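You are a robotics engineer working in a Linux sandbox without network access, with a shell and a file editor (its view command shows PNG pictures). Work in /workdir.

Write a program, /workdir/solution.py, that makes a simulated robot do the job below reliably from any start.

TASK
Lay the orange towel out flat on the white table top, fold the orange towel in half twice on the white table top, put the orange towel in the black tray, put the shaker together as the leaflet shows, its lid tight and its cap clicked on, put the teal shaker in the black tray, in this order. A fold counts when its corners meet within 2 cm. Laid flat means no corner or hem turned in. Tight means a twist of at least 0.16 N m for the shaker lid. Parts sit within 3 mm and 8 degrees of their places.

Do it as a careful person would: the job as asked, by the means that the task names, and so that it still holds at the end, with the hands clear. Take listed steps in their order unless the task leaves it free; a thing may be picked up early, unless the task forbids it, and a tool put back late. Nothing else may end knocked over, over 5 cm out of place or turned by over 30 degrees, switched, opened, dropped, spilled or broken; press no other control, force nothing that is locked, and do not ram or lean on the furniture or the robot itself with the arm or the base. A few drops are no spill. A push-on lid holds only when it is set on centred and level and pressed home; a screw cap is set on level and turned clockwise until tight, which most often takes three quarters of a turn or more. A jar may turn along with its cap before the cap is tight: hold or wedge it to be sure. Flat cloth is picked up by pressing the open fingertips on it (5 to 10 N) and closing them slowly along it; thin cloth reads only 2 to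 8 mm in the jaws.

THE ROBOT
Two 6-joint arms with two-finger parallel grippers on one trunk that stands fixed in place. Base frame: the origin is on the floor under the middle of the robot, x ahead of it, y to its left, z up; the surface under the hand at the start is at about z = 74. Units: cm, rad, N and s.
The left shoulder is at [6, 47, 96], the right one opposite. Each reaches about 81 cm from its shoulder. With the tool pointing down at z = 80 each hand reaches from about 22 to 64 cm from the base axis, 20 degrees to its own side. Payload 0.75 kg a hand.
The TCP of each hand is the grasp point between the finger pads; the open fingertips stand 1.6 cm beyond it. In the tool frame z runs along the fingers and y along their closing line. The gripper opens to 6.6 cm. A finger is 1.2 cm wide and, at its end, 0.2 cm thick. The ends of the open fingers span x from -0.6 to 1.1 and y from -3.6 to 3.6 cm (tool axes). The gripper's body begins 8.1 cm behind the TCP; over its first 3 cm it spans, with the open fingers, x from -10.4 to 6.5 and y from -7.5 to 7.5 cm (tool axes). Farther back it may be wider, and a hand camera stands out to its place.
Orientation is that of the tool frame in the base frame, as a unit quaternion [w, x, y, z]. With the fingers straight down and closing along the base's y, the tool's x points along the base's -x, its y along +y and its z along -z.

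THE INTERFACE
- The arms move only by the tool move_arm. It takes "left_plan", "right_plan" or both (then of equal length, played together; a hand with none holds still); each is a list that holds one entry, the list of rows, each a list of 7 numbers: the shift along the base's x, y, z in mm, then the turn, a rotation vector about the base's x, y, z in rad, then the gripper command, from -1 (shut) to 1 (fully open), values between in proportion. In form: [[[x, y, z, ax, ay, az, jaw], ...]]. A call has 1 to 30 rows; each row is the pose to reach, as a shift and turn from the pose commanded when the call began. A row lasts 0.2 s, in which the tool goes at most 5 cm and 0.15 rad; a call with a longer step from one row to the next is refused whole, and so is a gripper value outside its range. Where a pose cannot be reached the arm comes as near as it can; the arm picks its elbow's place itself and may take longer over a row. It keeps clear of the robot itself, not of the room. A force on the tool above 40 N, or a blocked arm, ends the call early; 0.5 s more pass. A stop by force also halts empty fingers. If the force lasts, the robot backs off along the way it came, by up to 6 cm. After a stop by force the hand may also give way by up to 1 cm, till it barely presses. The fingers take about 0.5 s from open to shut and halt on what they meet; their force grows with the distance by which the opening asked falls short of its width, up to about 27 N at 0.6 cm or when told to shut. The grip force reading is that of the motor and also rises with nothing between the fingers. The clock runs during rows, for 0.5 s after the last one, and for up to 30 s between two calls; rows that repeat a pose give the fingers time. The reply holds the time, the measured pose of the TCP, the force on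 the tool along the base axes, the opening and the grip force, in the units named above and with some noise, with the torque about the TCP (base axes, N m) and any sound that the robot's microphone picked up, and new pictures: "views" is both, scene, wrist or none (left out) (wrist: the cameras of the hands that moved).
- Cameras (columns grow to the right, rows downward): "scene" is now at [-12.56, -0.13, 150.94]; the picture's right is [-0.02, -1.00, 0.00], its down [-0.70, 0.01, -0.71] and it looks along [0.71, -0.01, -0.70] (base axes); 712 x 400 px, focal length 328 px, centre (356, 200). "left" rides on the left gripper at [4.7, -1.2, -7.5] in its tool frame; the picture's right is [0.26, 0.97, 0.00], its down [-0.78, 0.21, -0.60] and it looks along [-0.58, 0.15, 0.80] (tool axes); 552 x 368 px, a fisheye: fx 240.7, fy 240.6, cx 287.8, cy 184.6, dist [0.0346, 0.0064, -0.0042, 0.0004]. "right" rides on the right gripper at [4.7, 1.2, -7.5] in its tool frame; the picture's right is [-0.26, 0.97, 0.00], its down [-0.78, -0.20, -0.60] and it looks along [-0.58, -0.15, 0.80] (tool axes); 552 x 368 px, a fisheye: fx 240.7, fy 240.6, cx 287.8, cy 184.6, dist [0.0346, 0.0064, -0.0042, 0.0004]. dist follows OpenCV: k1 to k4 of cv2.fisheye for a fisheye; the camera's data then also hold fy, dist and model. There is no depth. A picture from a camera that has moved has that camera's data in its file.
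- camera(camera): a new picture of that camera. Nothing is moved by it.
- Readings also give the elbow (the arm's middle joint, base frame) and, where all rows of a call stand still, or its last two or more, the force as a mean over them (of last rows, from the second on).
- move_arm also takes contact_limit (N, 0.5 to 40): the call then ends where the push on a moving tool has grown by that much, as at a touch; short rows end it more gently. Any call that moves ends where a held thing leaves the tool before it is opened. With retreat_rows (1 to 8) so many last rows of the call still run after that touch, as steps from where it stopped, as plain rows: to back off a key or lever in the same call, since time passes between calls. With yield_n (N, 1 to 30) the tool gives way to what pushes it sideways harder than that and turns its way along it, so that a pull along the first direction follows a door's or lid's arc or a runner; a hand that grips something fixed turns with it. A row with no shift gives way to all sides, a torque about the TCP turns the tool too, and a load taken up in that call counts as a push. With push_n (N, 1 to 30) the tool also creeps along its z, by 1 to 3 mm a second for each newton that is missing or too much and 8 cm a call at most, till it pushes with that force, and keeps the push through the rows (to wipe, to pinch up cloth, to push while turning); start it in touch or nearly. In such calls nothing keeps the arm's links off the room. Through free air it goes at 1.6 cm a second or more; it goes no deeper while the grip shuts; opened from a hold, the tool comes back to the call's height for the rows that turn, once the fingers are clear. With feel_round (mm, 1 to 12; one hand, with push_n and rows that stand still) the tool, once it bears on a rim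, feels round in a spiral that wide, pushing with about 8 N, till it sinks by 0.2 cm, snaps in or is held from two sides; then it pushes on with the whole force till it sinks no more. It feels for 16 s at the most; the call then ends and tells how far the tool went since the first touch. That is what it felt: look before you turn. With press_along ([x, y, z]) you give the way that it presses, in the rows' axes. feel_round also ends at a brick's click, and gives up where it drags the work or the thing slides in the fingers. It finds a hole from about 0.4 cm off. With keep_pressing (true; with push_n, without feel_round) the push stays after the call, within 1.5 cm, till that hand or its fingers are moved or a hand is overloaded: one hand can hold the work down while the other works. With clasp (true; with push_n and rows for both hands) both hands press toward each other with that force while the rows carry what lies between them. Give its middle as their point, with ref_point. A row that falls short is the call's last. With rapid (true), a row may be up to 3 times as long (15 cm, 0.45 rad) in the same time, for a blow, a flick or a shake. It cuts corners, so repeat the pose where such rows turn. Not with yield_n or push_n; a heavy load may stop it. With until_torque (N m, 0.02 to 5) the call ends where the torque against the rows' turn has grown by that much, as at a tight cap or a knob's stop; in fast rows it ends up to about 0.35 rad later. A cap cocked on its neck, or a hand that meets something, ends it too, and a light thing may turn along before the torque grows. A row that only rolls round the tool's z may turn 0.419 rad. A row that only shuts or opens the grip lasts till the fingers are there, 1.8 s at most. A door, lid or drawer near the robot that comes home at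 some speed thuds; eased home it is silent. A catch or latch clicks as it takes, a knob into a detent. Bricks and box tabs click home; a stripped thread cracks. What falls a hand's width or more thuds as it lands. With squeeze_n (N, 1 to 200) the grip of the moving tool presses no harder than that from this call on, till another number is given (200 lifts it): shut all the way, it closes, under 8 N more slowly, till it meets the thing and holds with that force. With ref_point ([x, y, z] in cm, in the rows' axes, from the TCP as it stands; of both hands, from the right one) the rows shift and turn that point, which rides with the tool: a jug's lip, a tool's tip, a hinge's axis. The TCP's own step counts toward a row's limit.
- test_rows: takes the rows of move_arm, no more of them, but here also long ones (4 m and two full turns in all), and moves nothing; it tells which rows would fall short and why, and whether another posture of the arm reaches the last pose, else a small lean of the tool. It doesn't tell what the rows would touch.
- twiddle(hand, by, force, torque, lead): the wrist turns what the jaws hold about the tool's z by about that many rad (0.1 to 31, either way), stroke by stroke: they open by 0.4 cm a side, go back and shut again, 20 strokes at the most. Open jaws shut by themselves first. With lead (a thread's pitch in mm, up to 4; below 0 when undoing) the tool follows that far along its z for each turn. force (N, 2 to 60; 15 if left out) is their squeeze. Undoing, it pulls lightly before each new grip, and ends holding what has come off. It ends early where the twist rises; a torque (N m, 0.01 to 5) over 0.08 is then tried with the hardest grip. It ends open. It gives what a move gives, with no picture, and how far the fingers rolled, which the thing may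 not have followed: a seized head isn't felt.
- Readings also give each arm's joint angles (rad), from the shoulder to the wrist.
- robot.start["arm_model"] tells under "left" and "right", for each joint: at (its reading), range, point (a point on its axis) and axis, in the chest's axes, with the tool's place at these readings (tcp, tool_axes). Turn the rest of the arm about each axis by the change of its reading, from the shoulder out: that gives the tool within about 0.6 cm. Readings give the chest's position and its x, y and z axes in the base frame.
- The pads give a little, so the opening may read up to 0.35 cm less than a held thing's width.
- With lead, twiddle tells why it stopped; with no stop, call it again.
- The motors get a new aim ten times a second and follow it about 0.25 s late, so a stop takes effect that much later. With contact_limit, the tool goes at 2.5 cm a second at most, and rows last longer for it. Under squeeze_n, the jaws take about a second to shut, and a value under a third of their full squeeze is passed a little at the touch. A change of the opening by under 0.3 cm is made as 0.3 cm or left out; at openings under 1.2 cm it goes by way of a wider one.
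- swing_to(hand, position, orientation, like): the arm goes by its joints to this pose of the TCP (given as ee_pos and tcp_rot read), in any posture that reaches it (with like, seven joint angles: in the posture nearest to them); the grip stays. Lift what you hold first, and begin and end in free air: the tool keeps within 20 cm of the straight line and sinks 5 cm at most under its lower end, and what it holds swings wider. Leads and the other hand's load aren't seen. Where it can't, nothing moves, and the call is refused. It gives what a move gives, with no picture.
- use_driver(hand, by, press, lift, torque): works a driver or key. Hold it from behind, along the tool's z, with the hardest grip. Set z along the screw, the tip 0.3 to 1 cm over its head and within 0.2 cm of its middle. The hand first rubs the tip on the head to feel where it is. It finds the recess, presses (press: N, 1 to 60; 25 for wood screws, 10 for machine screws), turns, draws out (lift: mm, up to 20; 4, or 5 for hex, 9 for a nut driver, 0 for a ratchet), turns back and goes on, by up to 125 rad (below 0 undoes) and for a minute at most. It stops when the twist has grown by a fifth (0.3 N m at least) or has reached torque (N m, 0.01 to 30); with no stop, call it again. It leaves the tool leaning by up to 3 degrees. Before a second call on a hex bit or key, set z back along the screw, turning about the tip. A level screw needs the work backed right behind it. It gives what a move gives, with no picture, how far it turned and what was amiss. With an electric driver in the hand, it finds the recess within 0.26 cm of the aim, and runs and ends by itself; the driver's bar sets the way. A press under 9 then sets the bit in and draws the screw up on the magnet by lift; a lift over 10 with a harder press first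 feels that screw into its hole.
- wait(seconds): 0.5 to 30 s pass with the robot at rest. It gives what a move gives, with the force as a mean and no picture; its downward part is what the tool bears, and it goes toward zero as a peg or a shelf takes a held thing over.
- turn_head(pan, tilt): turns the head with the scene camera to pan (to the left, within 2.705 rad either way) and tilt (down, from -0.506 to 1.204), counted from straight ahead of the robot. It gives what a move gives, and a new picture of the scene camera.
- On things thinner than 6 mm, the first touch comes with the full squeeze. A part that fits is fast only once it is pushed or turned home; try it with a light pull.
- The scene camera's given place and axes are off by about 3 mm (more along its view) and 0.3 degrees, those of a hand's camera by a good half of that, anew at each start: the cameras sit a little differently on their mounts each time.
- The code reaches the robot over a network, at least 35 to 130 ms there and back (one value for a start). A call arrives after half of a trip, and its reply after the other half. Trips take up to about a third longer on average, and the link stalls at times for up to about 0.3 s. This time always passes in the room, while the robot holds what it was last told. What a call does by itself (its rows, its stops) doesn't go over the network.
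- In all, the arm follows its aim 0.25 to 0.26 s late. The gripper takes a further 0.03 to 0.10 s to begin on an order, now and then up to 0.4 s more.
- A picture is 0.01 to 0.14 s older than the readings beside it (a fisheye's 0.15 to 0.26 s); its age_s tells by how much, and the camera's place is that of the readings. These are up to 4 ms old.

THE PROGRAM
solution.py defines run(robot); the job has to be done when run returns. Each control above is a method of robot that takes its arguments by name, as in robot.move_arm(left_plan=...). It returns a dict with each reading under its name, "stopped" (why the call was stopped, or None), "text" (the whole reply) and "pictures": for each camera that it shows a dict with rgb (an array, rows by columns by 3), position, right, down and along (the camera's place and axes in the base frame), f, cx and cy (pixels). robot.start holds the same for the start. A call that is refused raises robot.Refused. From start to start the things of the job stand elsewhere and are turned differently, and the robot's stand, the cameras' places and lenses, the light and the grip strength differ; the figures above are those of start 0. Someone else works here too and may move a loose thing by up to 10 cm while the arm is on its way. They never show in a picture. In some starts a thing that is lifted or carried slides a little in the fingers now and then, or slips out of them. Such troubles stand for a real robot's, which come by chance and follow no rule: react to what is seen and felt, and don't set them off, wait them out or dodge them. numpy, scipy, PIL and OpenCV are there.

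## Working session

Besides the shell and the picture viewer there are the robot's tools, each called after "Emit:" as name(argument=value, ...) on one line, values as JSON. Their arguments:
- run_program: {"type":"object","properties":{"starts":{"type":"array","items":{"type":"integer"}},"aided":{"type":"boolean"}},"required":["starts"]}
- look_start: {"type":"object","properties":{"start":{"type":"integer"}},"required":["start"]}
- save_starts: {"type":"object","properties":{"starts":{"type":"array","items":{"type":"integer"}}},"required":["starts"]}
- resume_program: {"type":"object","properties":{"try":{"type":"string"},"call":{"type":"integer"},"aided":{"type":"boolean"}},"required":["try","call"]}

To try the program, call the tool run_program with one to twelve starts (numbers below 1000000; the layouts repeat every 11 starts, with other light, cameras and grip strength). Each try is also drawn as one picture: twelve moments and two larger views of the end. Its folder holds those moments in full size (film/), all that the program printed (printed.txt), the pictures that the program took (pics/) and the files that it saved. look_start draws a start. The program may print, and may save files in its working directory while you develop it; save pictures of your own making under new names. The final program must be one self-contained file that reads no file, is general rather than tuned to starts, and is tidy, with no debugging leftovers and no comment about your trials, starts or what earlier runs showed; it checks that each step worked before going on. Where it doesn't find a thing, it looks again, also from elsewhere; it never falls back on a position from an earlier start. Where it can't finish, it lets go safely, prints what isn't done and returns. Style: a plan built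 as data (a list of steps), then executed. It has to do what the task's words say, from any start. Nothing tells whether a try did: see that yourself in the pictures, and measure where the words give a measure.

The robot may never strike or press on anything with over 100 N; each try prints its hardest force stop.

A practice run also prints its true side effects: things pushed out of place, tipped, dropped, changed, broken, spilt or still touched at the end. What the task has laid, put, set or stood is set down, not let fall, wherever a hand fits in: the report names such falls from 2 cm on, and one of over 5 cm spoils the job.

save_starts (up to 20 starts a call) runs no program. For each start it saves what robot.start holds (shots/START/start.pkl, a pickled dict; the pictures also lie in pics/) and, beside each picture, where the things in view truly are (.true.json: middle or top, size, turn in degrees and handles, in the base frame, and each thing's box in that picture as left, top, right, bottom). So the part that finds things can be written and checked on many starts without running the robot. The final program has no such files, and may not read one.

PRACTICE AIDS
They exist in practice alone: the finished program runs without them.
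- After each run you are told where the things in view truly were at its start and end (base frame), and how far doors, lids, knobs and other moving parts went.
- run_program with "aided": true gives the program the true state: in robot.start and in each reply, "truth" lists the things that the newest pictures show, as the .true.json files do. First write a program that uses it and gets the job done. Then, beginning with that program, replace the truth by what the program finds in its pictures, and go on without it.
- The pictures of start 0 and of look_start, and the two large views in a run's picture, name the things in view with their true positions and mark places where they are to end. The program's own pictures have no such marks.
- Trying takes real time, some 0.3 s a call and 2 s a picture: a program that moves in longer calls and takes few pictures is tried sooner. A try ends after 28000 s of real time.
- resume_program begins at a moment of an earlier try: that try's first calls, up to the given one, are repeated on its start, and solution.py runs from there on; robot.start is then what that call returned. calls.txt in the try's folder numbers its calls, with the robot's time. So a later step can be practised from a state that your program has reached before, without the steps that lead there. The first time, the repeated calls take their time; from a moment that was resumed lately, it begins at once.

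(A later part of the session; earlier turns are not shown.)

```bash
cd /workdir; cat src/d_bench.py src/e_parts.py
```

```text
# ---------------------------------------------------------------- the bench

# (position, camera bearing, lean, bearing of the lean) from which the hands look the table over
OUTLOOKS = {
    "left": [((33, 30, 102), 0, 0, 0), ((42, 45, 98), -60, 10, -60), ((30, 38, 104), -20, 22, 0),
             ((50, 45, 100), -85, 12, -130), ((48, 24, 99), 20, 18, -40), ((30, 20, 98), 15, 15, 100),
             ((38, 14, 99), 55, 12, -45), ((42, 12, 100), -20, 30, -45)],
    "right": [((33, -28, 102), 20, 8, 20), ((45, -35, 98), 60, 20, 80), ((30, -35, 100), -40, 10, -10),
              ((48, -22, 97), 30, 20, 30), ((52, -15, 98), 85, 20, 40), ((40, -5, 98), 45, 30, 55),
              ((30, -8, 96), 20, 15, 100), ((38, -10, 95), 70, 10, 20)]}
TOWEL = (44.6, 29.4)
HIGH = 97.0               # at this height a hand passes over everything on the table
BODY = np.array([(x, y, z) for x in (-10.4, -6, -2, 2, 6.5) for y in (-7.5, -3.7, 0, 3.7, 7.5)
                 for z in (-8.1, -12.0, -17.0)])


def hand_points(p, R, opening):
    fingers = [(PAD + x * half, side * (opening / 2 + y * depth), z)
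               for z, half, depth in ((TIP, 0.6, 0.3), (0.0, 0.8, 0.9), (-2.0, 1.2, 1.9), (-5.0, 2.0, 3.6))
               for side in (-1, 1) for x in (-1, 1) for y in (0, 1)]
    return p + np.vstack([fingers, BODY]) @ R.T


class Bench:
    """What is known about the things on the table, and moves that keep clear of them."""

    def __init__(self, rig):
        self.rig = rig
        self.grid = Grid((15, 70), (-70, 50), 0.25)
        self.places = {}          # part: its foot, while it stands free on the table
        self.inset = None         # for each cell, how far it lies inside the white top
        self.tray = None          # middle, bearing of the long axis, length, width

    # -- looking

    def park(self, *arms):
        routes = {}
        for arm in arms or self.rig.arms:
            home = np.array([25.0, 55.0 * arm.sign, 104.0])
            if norm(arm.p - home) > 2:
                self.rise(arm)
                routes[arm] = [(home, tool())]
        if routes:
            self.rig.follow(routes, speed=20)

    def tour(self, arm, outlooks):
        shots = []
        for p, *orientation in outlooks:
            self.rig.move(arm, p, tool(*orientation), speed=18, hold=2)
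            shots.append((arm, arm.q, self.rig.picture(arm.side)))
        self.park(arm)
        return shots

    def look_around(self):
        self.park()
        shots = self.tour(self.rig.left, [OUTLOOKS["left"][k] for k in (0, 4, 7, 5)])
        return [arm.view(picture, q) for arm, q, picture in shots] + [self.rig.scene()]

    def map_table(self, scene):
        labels = labelled(scene)
        white = largest(cv2.morphologyEx((self.grid.seen(scene, labels == WHITE) > 0.5).astype(np.uint8),
                                         cv2.MORPH_OPEN, disc(6)))
        top = cv2.fillConvexPoly(np.zeros(white.shape, np.uint8), cv2.convexHull(cv2.findNonZero(
            white.astype(np.uint8))), 1)
        top = cv2.erode(top, disc(3))         # the camera also sees the top's edges
        self.inset = ndimage.distance_transform_edt(top) * self.grid.step
        self.find_tray(scene)

    def find_tray(self, scene):
        grid = Grid((self.grid.points[..., 0][self.inset > 0].min() + 1, 90), (-75, 50), 0.25)
        light = scene.rgb.max(2)
        white = np.percentile(self.grid.seen(scene, light)[self.inset > 0], 70)
        dark = (light < 0.5 * white) & (np.ptp(scene.rgb, axis=2) < 0.2 * white)
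        dark = ndimage.binary_fill_holes(grid.seen(scene, dark, TABLE + 2.0) > 0.5)
        cells = largest(cv2.morphologyEx(dark.astype(np.uint8), cv2.MORPH_OPEN, disc(12)))
        if cells.sum() * grid.step ** 2 < 400:
            raise Trouble("the tray is not to be seen")
        a, b, c, _ = grid.place(cv2.boxPoints(cv2.minAreaRect(cv2.findNonZero(cells.astype(np.uint8)))))
        length, width = sorted([b - a, c - b], key=norm, reverse=True)
        self.tray = ((a + c) / 2, wrap(bearing(length), 180), norm(length), norm(width))

    def find_parts(self, views, parts):
        """Note where these parts stand; tell whether all were found."""
        allowed = (self.inset > 0.5) & (self.off_tray(self.grid.points) > -1)
        for part in parts:
            self.places.pop(part, None)
            foot = part.find(views, self.grid, allowed)
            if foot is not None:
                self.places[part] = foot
        return all(part in self.places for part in parts)

    # -- free room

    def inset_at(self, points):
        return self.grid.value(self.inset, points)

    def off_tray(self, points):
        middle, along, length, width = self.tray
        own = abs((points - middle) @ turn(UP, along))
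        return np.maximum(own[..., 0] - length / 2, own[..., 1] - width / 2)

    def zone(self):
        """The near right corner of the stretch of table on which the towel is laid out."""
        points = self.grid.points
        near = points[..., 0][self.inset > 0].min() + 4.0
        tray = points[(self.off_tray(points) < 0) & (points[..., 0] < near + TOWEL[1] + 2)]
        return np.array([near, max(tray[:, 1].max() + 3.0, -0.5 * TOWEL[0] - 3), TABLE])

    def off_zone(self, points):
        low = self.zone()
        return np.maximum(low - points, points - low - [TOWEL[1], TOWEL[0], 0.0])[..., :2].max(-1)

    def room(self, points, but=None):
        """How far each point is from the nearest part."""
        room = np.full(points.shape[:-1], 99.0)
        for part, foot in self.places.items():
            if part is not but:
                beside = np.linalg.norm((points - foot)[..., :2], axis=-1) - part.extent
                room = np.minimum(room, np.maximum(beside, points[..., 2] - foot[2] - part.height))
        return room

    def hand_room(self, p, R, opening, but=None):
        return self.room(hand_points(p, R, opening), but).min()

    # -- moving

    def rise(self, arm, height=HIGH, **options):
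        """Straight up, leaning or drawing in as far as the arm's reach asks."""
        if arm.p[2] > height - 1:
            return True
        inward = -heading(arm.outward(arm.p))
        for back in range(0, 30, 2):
            p = at(arm.p, height) + back * inward
            if arm.solve(p, arm.R, arm.q) is not None:
                break
        first = at(arm.p, min(arm.p[2] + 4, height))
        route = [(first, arm.R)] if arm.solve(first, arm.R, arm.q) is not None else []
        return self.rig.follow({arm: route + [(p, arm.R)]}, **options)

    def go(self, arm, p, R, opening=None):
        """Take the empty hand to a pose, over the top if the direct way is not clear."""
        poses = glide([arm.pose(), (p, R)], 20)
        if (min(self.hand_room(*pose, FULL_OPENING) for pose in poses) > 1.5
                and min(arm.p[2], p[2]) > TABLE + 7):
            return self.rig.move(arm, p, R, speed=16, opening=opening)
        self.rise(arm, speed=16)
        inward = -heading(arm.outward(p))
        above = next((q for q in (at(p, max(p[2], HIGH)) + back * inward for back in range(0, 30, 2))
                      if arm.reaches(q, R, 0.3)), p)
        return self.rig.follow({arm: [(above, R), (p, R)]}, speed=16, opening=opening)


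def calibrate(job):
    rig, bench = job.rig, job.bench
    rig.follow({arm: [((25, 55 * arm.sign, 104), tool())] for arm in rig.arms}, speed=18, opening=FULL_OPENING)
    scene = rig.call("turn_head", pan=0.0, tilt=0.8)["pictures"]["scene"]
    shots = [shot for arm in rig.arms for shot in bench.tour(arm, OUTLOOKS[arm.side])]
    calibration = Calibration(rig, shots, scene)
    calibration.fit((12, 6, 3, 1.5, 0.8, 0.8))
    views = calibration.views()
    bench.map_table(views[-1])
    bench.find_parts(views, PARTS)
    bare = bench.grid.seen(views[-1], labelled(views[-1]) == WHITE) > 0.5
    spots = bench.grid.points[ndimage.distance_transform_edt(bare & (bench.inset > 0)) * bench.grid.step > 4.5]
    for arm, wanted in ((rig.left, (33, 2)), (rig.right, (45, -18)), (rig.right, (32, -8))):
        for spot in sorted(spots[::7], key=lambda s: norm(s[:2] - wanted)):
            R = tool(arm.outward(spot))
            if bench.hand_room(at(spot, TABLE + 2), R, FULL_OPENING) > 2.5 and arm.reaches(spot, R):
                bench.go(arm, at(spot, TABLE + 5), R, opening=0)
                for z in TABLE + np.arange(2.8, -0.5, -0.7):
                    rig.move(arm, at(spot, z), R, speed=3, free=False)
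                    if arm.p[2] > z + 0.45:
                        calibration.touches.append((arm, arm.q))
                        break
                rig.move(arm, at(spot, TABLE + 8), R, opening=FULL_OPENING)
                break
        if arm is rig.left:
            bench.park(arm)
    bench.park()
    agreeing = calibration.fit((0.8, 0.8))
    if min(agreeing.values()) < 20:
        raise Trouble("the cameras do not agree")
    views = calibration.views()
    bench.map_table(views[-1])
    bench.find_parts(views, PARTS)


# ---------------------------------------------------------------- picking and placing parts

def grip_pose(part, foot, R):
    """Where the TCP is when the fingertips hold the part standing at `foot`."""
    middle = foot + (part.tips + 0.4) * UP - R @ [PAD, 0.0, TIP - 0.4]
    return middle + max(0.0, foot[2] + part.tips - lowest_tip(middle, R, 0.0)) * UP


def gape(part):
    return min(part.width + (1.6 if part is STRAINER else 2.4), FULL_OPENING)


def grip_axes(bench, part, foot, yaws=None):
    """The most upright tool that reaches the part and leaves the hand room."""
    arm = bench.rig.left
    outward = arm.outward(foot)
    best = []
    for lean in range(0, 34, 3):
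        for yaw in (yaws or [outward + k for k in range(-80, 81, 10)]):
            R = tool(yaw, lean, outward)
            p = grip_pose(part, foot, R)
            if abs(wrap(yaw - outward)) < (100 if lean == 0 or yaws else 25) and all(
                    arm.reaches(p + up * UP, R, 0.6) for up in (0, 6)):
                room = min(bench.hand_room(p + up * UP, R, FULL_OPENING, but=part) for up in (0, 4))
                best.append((min(room, 2.0) - 0.03 * lean - 0.004 * abs(wrap(yaw - outward)), room, R))
        if best and max(room for _, room, _ in best) > 1.0:
            break
    if not best:
        raise Trouble(f"the {part.name} is out of reach")
    return max(best, key=lambda b: b[0])[2]


def ring_eye(view, foot):
    """The bearing of the ring's eye from its middle."""
    yellow = (labelled(view) == YELLOW).astype(np.float32)
    bearings = np.arange(-180, 180, 3)
    eyes = foot + 0.4 * UP + np.array([4.1 * heading(b) + 1.05 * Part.CIRCLE for b in bearings])
    cover = view.sample(yellow, view.project(eyes)).mean(1)
    return float(bearings[np.argmax(ndimage.gaussian_filter1d(cover, 1.0, mode="wrap"))])


def spot_again(bench, part, view):
    """Note where a hand's view shows the part now; None if it does not show it."""
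    grid = Grid.around(bench.places[part], 13, 0.25)
    foot = part.find([view], grid, bench.inset_at(grid.points) > 0)
    if foot is not None:
        bench.places[part] = foot
    return foot


def holds(arm, part):
    return part.width - 0.7 < arm.opening < part.width + 0.4


def approach(bench, part):
    """Bring the open hand just over the part, following it if it has moved; give the grip pose."""
    rig, arm = bench.rig, bench.rig.left
    foot, view, stage, R = bench.places[part], None, 0, None
    for _ in range(8):
        if stage < 2:
            eye = ring_eye(view, foot) if view and part is RING else None
            R = grip_axes(bench, part, foot, None if eye is None else [
                eye + off + back for off in range(-40, 41, 10) for back in (0, 180)])
        p = grip_pose(part, foot, R)
        over = (part.height - part.tips + (3.5 if stage == 0 else 0.7)) * UP
        if stage == 0:
            bench.go(arm, p + over, R, opening=FULL_OPENING)
        else:
            rig.settle(arm, p + over, R, within=0.15)
        view = rig.look(arm)
        seen = spot_again(bench, part, view)
        if seen is None:
            return None
        shift, foot = norm(seen - foot), seen
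        if stage and shift < 0.5:
            return grip_pose(part, foot, R), R
        stage = 0 if shift > 2.0 else stage + 1
    return None


def pick(job, part):
    """Take a part off the table with the left hand and lift it a little."""
    rig, bench, arm = job.rig, job.bench, job.rig.left
    for _ in range(5):
        if part not in bench.places and not bench.find_parts(bench.look_around(), job.loose()):
            if part not in bench.places:
                continue
        pose = approach(bench, part)
        if pose is None:
            del bench.places[part]
            continue
        p, R = pose
        rig.settle(arm, at(p, arm.p[2]), R, opening=gape(part))
        rig.settle(arm, p, R, speed=4, within=0.1)
        rig.grip([arm], 0.0, rows=3, squeeze_n=200)
        held = arm.R.T @ (bench.places[part] - arm.p), arm.R.T
        if holds(arm, part) and rig.move(arm, arm.p + 1.5 * UP, speed=5) and holds(arm, part):
            del bench.places[part]
            job.held = (part, *held)
            return
        rig.grip([arm], FULL_OPENING, rows=3)
        rig.move(arm, p + (part.height - part.tips + 4) * UP, R)
    raise Trouble(f"the {part.name} could not be picked up")


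def carry(job, p, R, speed=10.0):
    """Take the held part to a pose of the hand, no higher than the things in between ask."""
    rig, bench, arm = job.rig, job.bench, job.rig.left
    part, foot, axes = job.held
    rim = foot + part.extent * Part.CIRCLE[::4] @ axes.T
    for height in np.arange(max(arm.p[2], p[2]), 112, 1.0):
        ends = [(at(arm.p, height), arm.R), (at(p, height), R)]
        if all(min(bench.hand_room(*pose, part.width), bench.room(pose[0] + rim @ pose[1].T).min()) > 0.9
               for pose in glide(ends, 30)[1:-2]):
            break
    if not rig.follow({arm: ends + [(p, R)]}, speed=speed) or not holds(arm, part):
        raise Trouble(f"the {part.name} slipped from the fingers")


def put_down(job, spot, R):
    """Stand the held part on the table."""
    rig, bench, arm = job.rig, job.bench, job.rig.left
    part, foot, _ = job.held
    p = spot - R @ foot
    carry(job, p + 1.5 * UP, R)
    rig.move(arm, p - 0.25 * UP, R, speed=2, free=False)
    rig.grip([arm], gape(part), rows=4)
    job.held = None
    bench.places[part] = spot
    rig.move(arm, p + (part.height - part.tips + 1.0) * UP, R, speed=5)
    rig.move(arm, arm.p + 2.5 * UP, R, opening=FULL_OPENING)
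    if spot_again(bench, part, rig.look(arm)) is None:
        del bench.places[part]


def turned_for(job, spot):
    """The held part's tool, turned about the upright so as to reach the spot with most room."""
    bench, arm = job.bench, job.rig.left
    part, foot, _ = job.held
    swing = wrap(arm.outward(spot) - arm.outward(arm.p))
    options = []
    for extra in range(-90, 91, 15):
        R = turn(UP, swing + extra) @ arm.R
        p = spot - R @ foot
        if -R[:, 0] @ heading(arm.outward(spot)) > -0.5 and all(arm.reaches(p + up * UP, R, 0.3) for up in (0, 7)):
            options.append((min(bench.hand_room(p, R, FULL_OPENING), 2.0) - 0.004 * abs(swing + extra), R))
    if not options:
        raise Trouble(f"the {part.name} cannot be stood at {np.round(spot)}")
    return max(options, key=lambda o: o[0])[1]


def parking(bench, part):
    """A free spot beside the towel's stretch: the bottle's far out, the others' clear of the bottle."""
    points = bench.grid.points
    reach = np.linalg.norm((points - bench.rig.left.kin.shoulder)[..., :2], axis=-1)
    room = bench.room(points, but=part) - part.extent
    beside = bench.off_zone(points) - part.extent
    fits = np.minimum(bench.inset - part.extent - 0.8, beside - 3.0)
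    cost = 30 * np.maximum(-fits, 0) + 1000 * (reach > 55.0) + 30 * np.maximum(1.0 - room, 0)
    if part is BOTTLE:
        cost += 3 * np.maximum(9.0 - beside, 0) + np.maximum(2.5 - room, 0) ** 2 - 0.1 * points[..., 0]
    else:
        cost += np.maximum(4.0 - room, 0) ** 2 + 0.3 * np.maximum(6.0 - beside, 0) + 0.08 * points[..., 0]
        cost += np.maximum(reach + part.extent - 50.0, 0)
        if BOTTLE in bench.places:
            cost += 10 * np.maximum(12.5 - np.linalg.norm(points - bench.places[BOTTLE], axis=-1), 0)
    return points[np.unravel_index(np.argmin(cost), cost.shape)]


def in_the_way(bench):
    return [part for part, foot in bench.places.items()
            if bench.off_zone(foot) < part.radius + (7.0 if part is BOTTLE else 2.3)]


def make_room(job):
    """Stand the parts of the shaker clear of the stretch that the towel needs, the bottle as late as may be."""
    bench = job.bench

    def blocked(part):
        foot = bench.places[part]
        R = grip_axes(bench, part, foot)
        return bench.hand_room(grip_pose(part, foot, R), R, FULL_OPENING, but=part) < 1.0

    for _ in range(3):
        if len(bench.places) < len(PARTS):
            bench.find_parts(bench.look_around(), PARTS)
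    for _ in range(len(PARTS) + 2):
        if in_the_way(bench):
            part = min(in_the_way(bench), key=lambda p: (blocked(p), p is BOTTLE, -p.extent))
            pick(job, part)
            spot = parking(bench, part)
            put_down(job, spot, turned_for(job, spot))
    if len(bench.places) < len(PARTS):
        bench.find_parts(bench.look_around(), PARTS)
```

```bash
cd /workdir; cat src/c_see.py src/f_towel.py src/h_plan.py
```

```text
# ---------------------------------------------------------------- seeing

WHITE, GREY, WIRE, BLACK, YELLOW, ORANGE, TEAL, HIDDEN = range(8)


def disc(radius):
    return cv2.getStructuringElement(cv2.MORPH_ELLIPSE, (2 * int(round(radius)) + 1,) * 2)


def colours(view):
    """A label for each pixel, judged against the white of the table."""
    rgb = cv2.GaussianBlur(view.rgb.astype(np.float32), (0, 0), 0.6)
    light = rgb.mean(2)
    plain = np.ptp(rgb, axis=2) <= 0.3 * rgb.max(2)
    bright = plain & (light >= 0.75 * np.percentile(light[plain], 98))
    r, g, b = np.moveaxis(rgb / np.median(rgb[bright], axis=0), 2, 0)
    top, low = np.maximum(np.maximum(r, g), b), np.minimum(np.minimum(r, g), b)
    labels = np.where((low > 0.62) & (top - low < 0.2 * top), WHITE, GREY).astype(np.uint8)
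    thin = cv2.morphologyEx(low, cv2.MORPH_BLACKHAT, disc(7)) > 0.13
    wire = cv2.morphologyEx((thin & (top - low < 0.12)).astype(np.uint8), cv2.MORPH_CLOSE, disc(3))
    labels[wire > 0] = WIRE
    dark = (top < 0.5) & (top - low < 0.11)
    labels[cv2.morphologyEx(dark.astype(np.uint8), cv2.MORPH_OPEN, disc(3)) > 0] = BLACK
    warm = (r - b > 0.33 * r) & (r - b > 0.1) & (r > 0.9 * g)
    labels[warm] = np.where(g - b > 0.64 * (r - b), YELLOW, ORANGE)[warm]
    labels[(g - r > 0.32 * g) & (g - r > 0.045) & (abs(b - g) < 0.2 * g)] = TEAL
    if view.fisheye:
        rows, columns = np.indices(labels.shape)
        labels[np.hypot(columns - view.centre[0], rows - view.centre[1]) > 1.08 * view.focal[0]] = HIDDEN
    return labels


def paint(image, outlines, value=1):
    """Fill the solid that runs through these projected cross-sections."""
    fixed = np.round(np.clip(outlines, -3000, 3000) * 16).astype(np.int32)
    for a, b in zip(fixed, fixed[1:]):
        cv2.fillConvexPoly(image, cv2.convexHull(np.vstack([a, b])), value, cv2.LINE_8, 4)
    return image


def finger_sections(opening):
    """Cross-sections that enclose each finger, in the tool frame."""
    shape = ((1.75, 0.7, 0.5), (0.0, 1.1, 1.3), (-2.0, 1.6, 2.6), (-4.0, 2.2, 5.0), (-6.0, 2.6, 6.0))
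    return [np.array([[(PAD + x, side * (opening / 2 + y), z) for x in (-half, 0, half) for y in (-0.2, depth)]
                      for z, half, depth in shape]) for side in (-1, 1)]


def labelled(view):
    """The colour labels of a view, with the hand's own fingers marked as hiding things."""
    if view.labels is None:
        view.labels = colours(view)
        if view.hand is not None:
            p, R, opening = view.hand
            for sections in finger_sections(opening):
                paint(view.labels, view.project(p + sections @ R.T), HIDDEN)
    return view.labels


class Part:
    """A part of the shaker: a solid of revolution, given by (radius, height) from its foot."""

    CIRCLE = np.array([heading(a) for a in range(0, 360, 9)])

    def __init__(self, name, colour, profile, width, tips, hole=0.0):
        self.name, self.colour, self.hole = name, colour, hole
        self.width, self.tips = width, tips       # where it is gripped: how wide, and how far up
        self.profile = np.array(profile, float)
        self.radius, self.height = self.profile.max(0)
        self.extent = self.radius + (2.4 if hole else 0.0)      # the ring has an eye on its side

    def outlines(self, view, foot, axes, profile):
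        circles = profile[:, :1, None] * self.CIRCLE + profile[:, 1:, None] * UP
        return view.project(foot + circles @ axes.T)

    def mask(self, view, foot, axes, corner, size, zoom, grow=0.0):
        def in_crop(profile):
            return (self.outlines(view, foot, axes, profile) - corner + 0.5) * zoom - 0.5

        middle = np.array([0.0, self.height / 2])
        profile = self.profile + grow * np.sign(self.profile - middle) * [1, 0.7]
        image = paint(np.zeros((size[1] * zoom, size[0] * zoom), np.uint8), in_crop(profile))
        if self.hole and not grow:
            ends = in_crop(np.array([(self.hole, 0.0), (self.hole, self.height)]))
            image[paint(0 * image, ends[[0, 0]]) & paint(0 * image, ends[[1, 1]]) > 0] = 0
        return image

    def evidence(self, view):
        """+1 where the part's colour is seen, -1 where it surely is not, 0 where it may be hidden."""
        vote = np.zeros(8, np.float32)
        vote[[WHITE, ORANGE] if self.colour == TEAL else [WHITE, GREY, WIRE, ORANGE]] = -1
        vote[self.colour] = 1
        return vote[labelled(view)]

    def crop(self, view, foot, axes, margin):
        outline = self.outlines(view, foot, axes, self.profile).reshape(-1, 2)
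        pad = 2 + margin * view.focal[0] / norm(foot + self.height * axes[:, 2] - view.p)
        corner = np.clip(outline.min(0) - pad, 0, view.rgb.shape[1::-1]).astype(int)
        size = np.clip(outline.max(0) + pad, 0, view.rgb.shape[1::-1]).astype(int) - corner
        if size.min() < 3:
            return None
        return corner, size, self.evidence(view)[corner[1]:corner[1] + size[1], corner[0]:corner[0] + size[0]]

    def fit(self, view, foot, axes=np.eye(3), free=np.eye(6)[:2], reach=1.0, fine=0.02):
        """Shift and tilt the part along the `free` twists until its outline covers its colour."""
        crop = self.crop(view, foot, axes, reach + 0.3)
        if crop is None:
            return foot, axes
        corner, size, evidence = crop
        zoom = int(np.clip(260 // size.max(), 2, 6))
        evidence = cv2.resize(evidence, None, fx=zoom, fy=zoom)

        def pose(x):
            twist = x @ free
            return foot + twist[:3], expm(twist[3:]) @ axes

        def cover(x):
            return cv2.sumElems(evidence * self.mask(view, *pose(x), corner, size, zoom))[0]

        x, step = np.zeros(len(free)), reach / 2
        best = cover(x)
        ways = [s * w for w in np.eye(len(free)) for s in (1, -1)]
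        while step > fine:
            trials = [x + step * way for way in ways if abs(x + step * way).max() <= reach]
            covers = [cover(trial) for trial in trials]
            if max(covers) > best:
                x, best = trials[int(np.argmax(covers))], max(covers)
            else:
                step /= 2
        return pose(x)

    def match(self, view, foot, axes=np.eye(3)):
        """How well the part explains the picture there (1 at best), and how much of it is in sight."""
        crop = self.crop(view, foot, axes, 1.2)
        if crop is None:
            return 0.0, 0.0
        corner, size, evidence = crop
        evidence = cv2.resize(evidence, None, fx=2, fy=2, interpolation=cv2.INTER_NEAREST)
        inside = self.mask(view, foot, axes, corner, size, 2) > 0
        around = (self.mask(view, foot, axes, corner, size, 2, grow=0.9) > 0) & ~inside
        hits, misses = (evidence[inside] > 0).sum(), (evidence[inside] < 0).sum()
        whole = cv2.contourArea(cv2.convexHull(
            self.outlines(view, foot, axes, self.profile).reshape(-1, 2).astype(np.float32)))
        shown = cv2.contourArea(cv2.convexHull(np.argwhere(inside))) / 4 / whole if inside.any() else 0.0
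        return (hits / max(hits + misses + (evidence[around] > 0).sum(), 1),
                min(shown, 1.0) * (hits + misses) / max(inside.sum(), 1))

    def likely(self, views, grid, allowed):
        """A few places on the table where the views show a patch of the part's colour and size."""
        radius, level = self.profile[np.argmax(self.profile[:, 0] + 0.1 * self.profile[:, 1])]
        level = min(level, self.height - 0.4)
        span = np.arange(-int((radius + 2) / grid.step), int((radius + 2) / grid.step) + 1) * grid.step
        r = np.hypot(span[:, None], span)
        inside = (r < radius + 0.05) & (r > self.hole - 0.15)
        around = (r < self.hole - 0.9) | (r > radius + 0.9) & (r < radius + 2)
        kernel = inside / inside.sum() - 0.8 * around / around.sum()
        score = sum(cv2.filter2D(grid.seen(view, np.maximum(self.evidence(view), 0), TABLE + level), -1, kernel)
                    for view in views) * allowed
        peaks = np.argwhere((score == ndimage.maximum_filter(score, int(3 / grid.step))) & (score > 0.12))
        return [grid.points[i, j] for i, j in sorted(peaks, key=lambda k: -score[tuple(k)])[:4]]

    def find(self, views, grid, allowed=True):
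        """Where the part stands on the table, or None."""
        found = []
        for foot in self.likely(views, grid, allowed):
            def clearness(view):
                match, sight = self.match(view, foot)
                return match * sight ** 2 / norm(view.p - foot)

            best = max(views, key=clearness)
            foot = self.fit(best, foot, reach=2.0 if self.height > 5 else 1.0)[0]
            matches, sights = np.array([self.match(view, foot) for view in views]).T
            weights = sights ** 2 / np.array([norm(view.p - foot) for view in views])
            if sights.max() > 0.55:
                found.append((matches @ weights / weights.sum(), foot))
        score, foot = max(found, key=lambda f: f[0], default=(0.0, None))
        self.score = score
        return foot if score > 0.44 else None


class Grid:
    """Cells on the table top, rows along x and columns along y."""

    def __init__(self, xs, ys, step):
        self.step = step
        self.points = np.stack(np.meshgrid(np.arange(*xs, step), np.arange(*ys, step), TABLE, indexing="ij"),
                               -1)[:, :, 0]

    @classmethod
    def around(cls, point, reach, step=0.2):
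        return cls((point[0] - reach, point[0] + reach), (point[1] - reach, point[1] + reach), step)

    def seen(self, view, image, z=TABLE):
        return view.sample(image.astype(np.float32), view.project(self.points + (z - TABLE) * UP))

    def place(self, cells):
        """The table points of (column, row) pairs, as OpenCV lists them."""
        cells = np.asarray(cells, float)
        return self.points[0, 0] + self.step * np.stack([cells[..., 1], cells[..., 0], 0 * cells[..., 0]], -1)

    def value(self, image, points):
        cells = np.round((np.asarray(points)[..., :2] - self.points[0, 0, :2]) / self.step).astype(int)
        cells = np.clip(cells, 0, np.array(image.shape) - 1)
        return image[cells[..., 0], cells[..., 1]]


def largest(mask):
    count, parts, stats, _ = cv2.connectedComponentsWithStats(mask.astype(np.uint8), connectivity=4)
    return parts == 1 + np.argmax(stats[1:, cv2.CC_STAT_AREA]) if count > 1 else mask > 1


BOTTLE = Part("bottle", TEAL, [(2.6, 0), (2.85, 0.4), (2.85, 6), (2.85, 12.6), (2.52, 12.7), (2.52, 15)],
              width=5.04, tips=13.1)
BALL = Part("ball", WIRE, [(0.8, 0), (1.6, 0.8), (1.9, 1.8), (1.6, 2.8), (0.8, 3.6)], width=3.7, tips=0.8)
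RING = Part("ring", YELLOW, [(2.95, 0), (2.95, 0.8)], width=5.9, tips=0.12, hole=2.68)
STRAINER = Part("strainer", YELLOW, [(2.1, 0), (2.1, 0.8), (2.55, 0.8), (2.55, 1.0), (0.55, 1.0), (0.55, 2.2)],
                width=1.1, tips=1.1)
LID = Part("lid", BLACK, [(2.96, 0), (2.92, 2.0), (2.5, 2.8), (1.8, 3.35), (1.05, 3.65), (1.05, 4.7)],
           width=2.1, tips=3.75)
CAP = Part("cap", YELLOW, [(1.42, 0), (1.42, 1.6)], width=2.85, tips=0.45)
PARTS = (BOTTLE, BALL, RING, STRAINER, LID, CAP)


# ---------------------------------------------------------------- seeing the towel

CLOTH = 0.45              # the thickness of the towel


class Corner:
    """A square corner of the towel's outline, with the two hems that leave it."""

    def __init__(self, point, hems, flaw):
        self.point, self.hems, self.flaw = point, hems, flaw
        self.inward = unit(hems[0] + hems[1])


def line_through(points):
    middle = points.mean(0)
    way = np.linalg.eigh((points - middle).T @ (points - middle))[1][:, -1]
    return middle, way, float(np.sqrt((np.cross(points - middle, way) ** 2).sum(1).mean()))


def crossing(a, a_way, b, b_way):
    return a + a_way * np.cross(b - a, b_way)[2] / np.cross(a_way, b_way)[2]


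class Outline:
    """The towel's silhouette in one view, as if it all lay at one height."""

    def __init__(self, view, grid, height=CLOTH):
        labels, z = labelled(view), TABLE + height
        self.grid = grid
        orange = (grid.seen(view, labels == ORANGE, z) > 0.5).astype(np.uint8)
        warmth = cv2.GaussianBlur(grid.seen(view, view.rgb @ [1.0, 0.0, -1.0], z), (0, 0), 1.0)
        warmer = 2 * warmth > cv2.dilate(warmth, disc(5)) + cv2.erode(warmth, disc(5))
        self.cells = ndimage.binary_fill_holes(largest(
            cv2.erode(orange, disc(1)) | cv2.dilate(orange, disc(2)) & warmer))
        self.area = self.cells.sum() * grid.step ** 2
        self.points, self.true = np.zeros((0, 3)), np.zeros(0, bool)
        if self.area > 10:
            cells = self.cells.astype(np.uint8)
            self.points = grid.place(cv2.findContours(cells, cv2.RETR_EXTERNAL, cv2.CHAIN_APPROX_NONE)[0][0][:, 0])
            open_table = grid.seen(view, cv2.erode(np.isin(labels, (WHITE, GREY, WIRE, ORANGE, YELLOW))
                                                   .astype(np.uint8), disc(3)), z)
            self.true = grid.value(np.pad(open_table[2:-2, 2:-2], 2), self.points) > 0.9

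    def corners(self, hem=4.5):
        """The square corners whose two hems run straight over open table."""
        count, span = len(self.points), int(hem / self.grid.step / 1.1)
        if count < 4 * span:
            return []
        before, after = (unit(np.roll(self.points, k, 0) - self.points) for k in (span, -span))
        sharp = (before * after).sum(1) - 9 * (np.cross(before, after)[:, 2] > 0)
        found = []
        for k in np.nonzero((sharp == ndimage.maximum_filter1d(sharp, span, mode="wrap")) & (sharp > -0.6))[0]:
            stretches = [(k + way * np.arange(span // 5, span)) % count for way in (-1, 1)]
            if min(self.true[s].mean() for s in stretches) < 0.6:
                continue
            (a, a_way, a_rough), (b, b_way, b_rough) = (line_through(self.points[s[self.true[s]]]) for s in stretches)
            if abs(a_way @ b_way) > 0.55:
                continue
            point = crossing(a, a_way, b, b_way)
            hems = unit([a - point, b - point])
            blunt = np.linalg.norm(self.points - point, axis=1).min()
            flaw = 1.5 * abs(hems[0] @ hems[1]) + 3 * max(a_rough, b_rough) + 0.7 * blunt
            if all(norm(point - other.point) > 2 for other in found):
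                found.append(Corner(point, hems, flaw))
        return found

    def tip(self, way, near=None):
        """The spot of the outline that sticks out farthest this way, taken as a corner; None if none is seen."""
        points = self.points[self.true]
        if near is not None:
            points = points[np.linalg.norm(points - near, axis=1) < 7]
        if len(points) < 10:
            return None
        point = points[np.argmax(points @ way)]
        square = [corner for corner in self.corners() if norm(corner.point - point) < 2 and corner.flaw < 1.2]
        if square:
            return square[0]
        cloth = self.grid.points[self.cells]
        inward = bearing((cloth[np.linalg.norm(cloth - point, axis=1) < 5] - point).mean(0))
        return Corner(point, [heading(inward - 45), heading(inward + 45)], 2.0)

    def rectangle(self):
        """The four-sided figure that fits the outline, near left corner first, then clockwise from above."""
        if self.area < 100:
            return None
        box = self.grid.place(cv2.boxPoints(cv2.minAreaRect(cv2.findNonZero(self.cells.astype(np.uint8)))))
        middle = box.mean(0)
        box = np.array(sorted(box, key=lambda p: -(bearing(p - middle) - 179) % 360))
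        points = self.points[self.true]
        for band in (2.0, 0.8):
            lines = []
            for a, b in zip(box, np.roll(box, -1, 0)):
                along, off = (points - a) @ unit(b - a), abs(np.cross(points - a, unit(b - a))[:, 2])
                near = points[(off < band) & (along > 1) & (along < norm(b - a) - 1)]
                lines.append(line_through(near)[:2] if len(near) > 15 else (a, unit(b - a)))
            box = np.array([crossing(*lines[k - 1], *lines[k]) for k in range(4)])
        return box

    def misfit(self, box):
        """By how much the outline strays from the figure, at its corners or along its sides."""
        points = self.points[self.true]
        sides = [abs(np.cross(points - a, unit(b - a))[:, 2]) for a, b in zip(box, np.roll(box, -1, 0))]
        corners = np.linalg.norm(self.points[:, None] - box, axis=2).min(0)
        return max(np.percentile(np.min(sides, 0), 98), 0.7 * corners.max())


def hanging(scene, point, facing):
    """The towel where it hangs in the upright plane through this point: spots, which are cloth, their brightness."""
    across, up = np.meshgrid(np.arange(-24, 24, 0.2), np.arange(TABLE - point[2] - 4, 0, 0.2))
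    spots = point + across[..., None] * np.cross(UP, facing) + up[..., None] * UP
    pixels = scene.project(spots)
    cloth = scene.sample(largest(labelled(scene) == ORANGE).astype(np.float32), pixels) > 0.5
    return spots, cloth, np.log(scene.sample(scene.rgb[..., 0].astype(np.float32), pixels) + 1)


def front_flap(scene, middle):
    """To which side (+1 left, -1 right) the front one of the two flaps under the taut diagonal hangs.

    The front flap's hem runs on as a line beyond the notch between the two tips.
    """
    _, cloth, light = hanging(scene, middle, heading(0))
    low = np.where(cloth.any(0), cloth.argmax(0), len(cloth))
    half = len(low) // 2
    tips = np.array([np.argmin(low[:half]), half + np.argmin(low[half:])])
    notch = tips[0] + np.argmax(low[tips[0]:tips[1] + 1])
    if low[notch] - low[tips].max() < 10:
        return 1 if np.argmin(low) > half else -1
    rise, run = np.gradient(cv2.GaussianBlur(light, (0, 0), 1.0))
    inside = cv2.erode(cloth.astype(np.uint8), disc(4))

    def line(way, offset):
        (dx, dy, _), steps = heading(way), np.arange(8, 45)
        cells = [low[notch] + steps * dy + offset * dx, notch + steps * dx - offset * dy]
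        return abs(ndimage.map_coordinates((rise * dx - run * dy) * inside, cells, order=1).mean())

    strengths = [max(line(bearing([notch - tip, low[notch] - low[tip]]) + off, offset)
                     for off in range(-12, 13, 2) for offset in range(-3, 4)) for tip in tips]
    print('   flaps', strengths, low[notch] - low[tips])
    return 1 if strengths[1] > strengths[0] else -1


# ---------------------------------------------------------------- the plan

class Job:
    def __init__(self, robot):
        self.rig = Rig(robot)
        self.bench = Bench(self.rig)
        self.held = None          # the part in the left hand, its foot and its axes in the tool frame
        self.fitted = []
        self.twists = {}          # arm: how far its hand is turned against the corner that it holds
        self.last_way = 0         # the towel was last laid toward the robot (-1) or away from it (+1)

    def loose(self):
        return [part for part in PARTS if part not in self.fitted]
```

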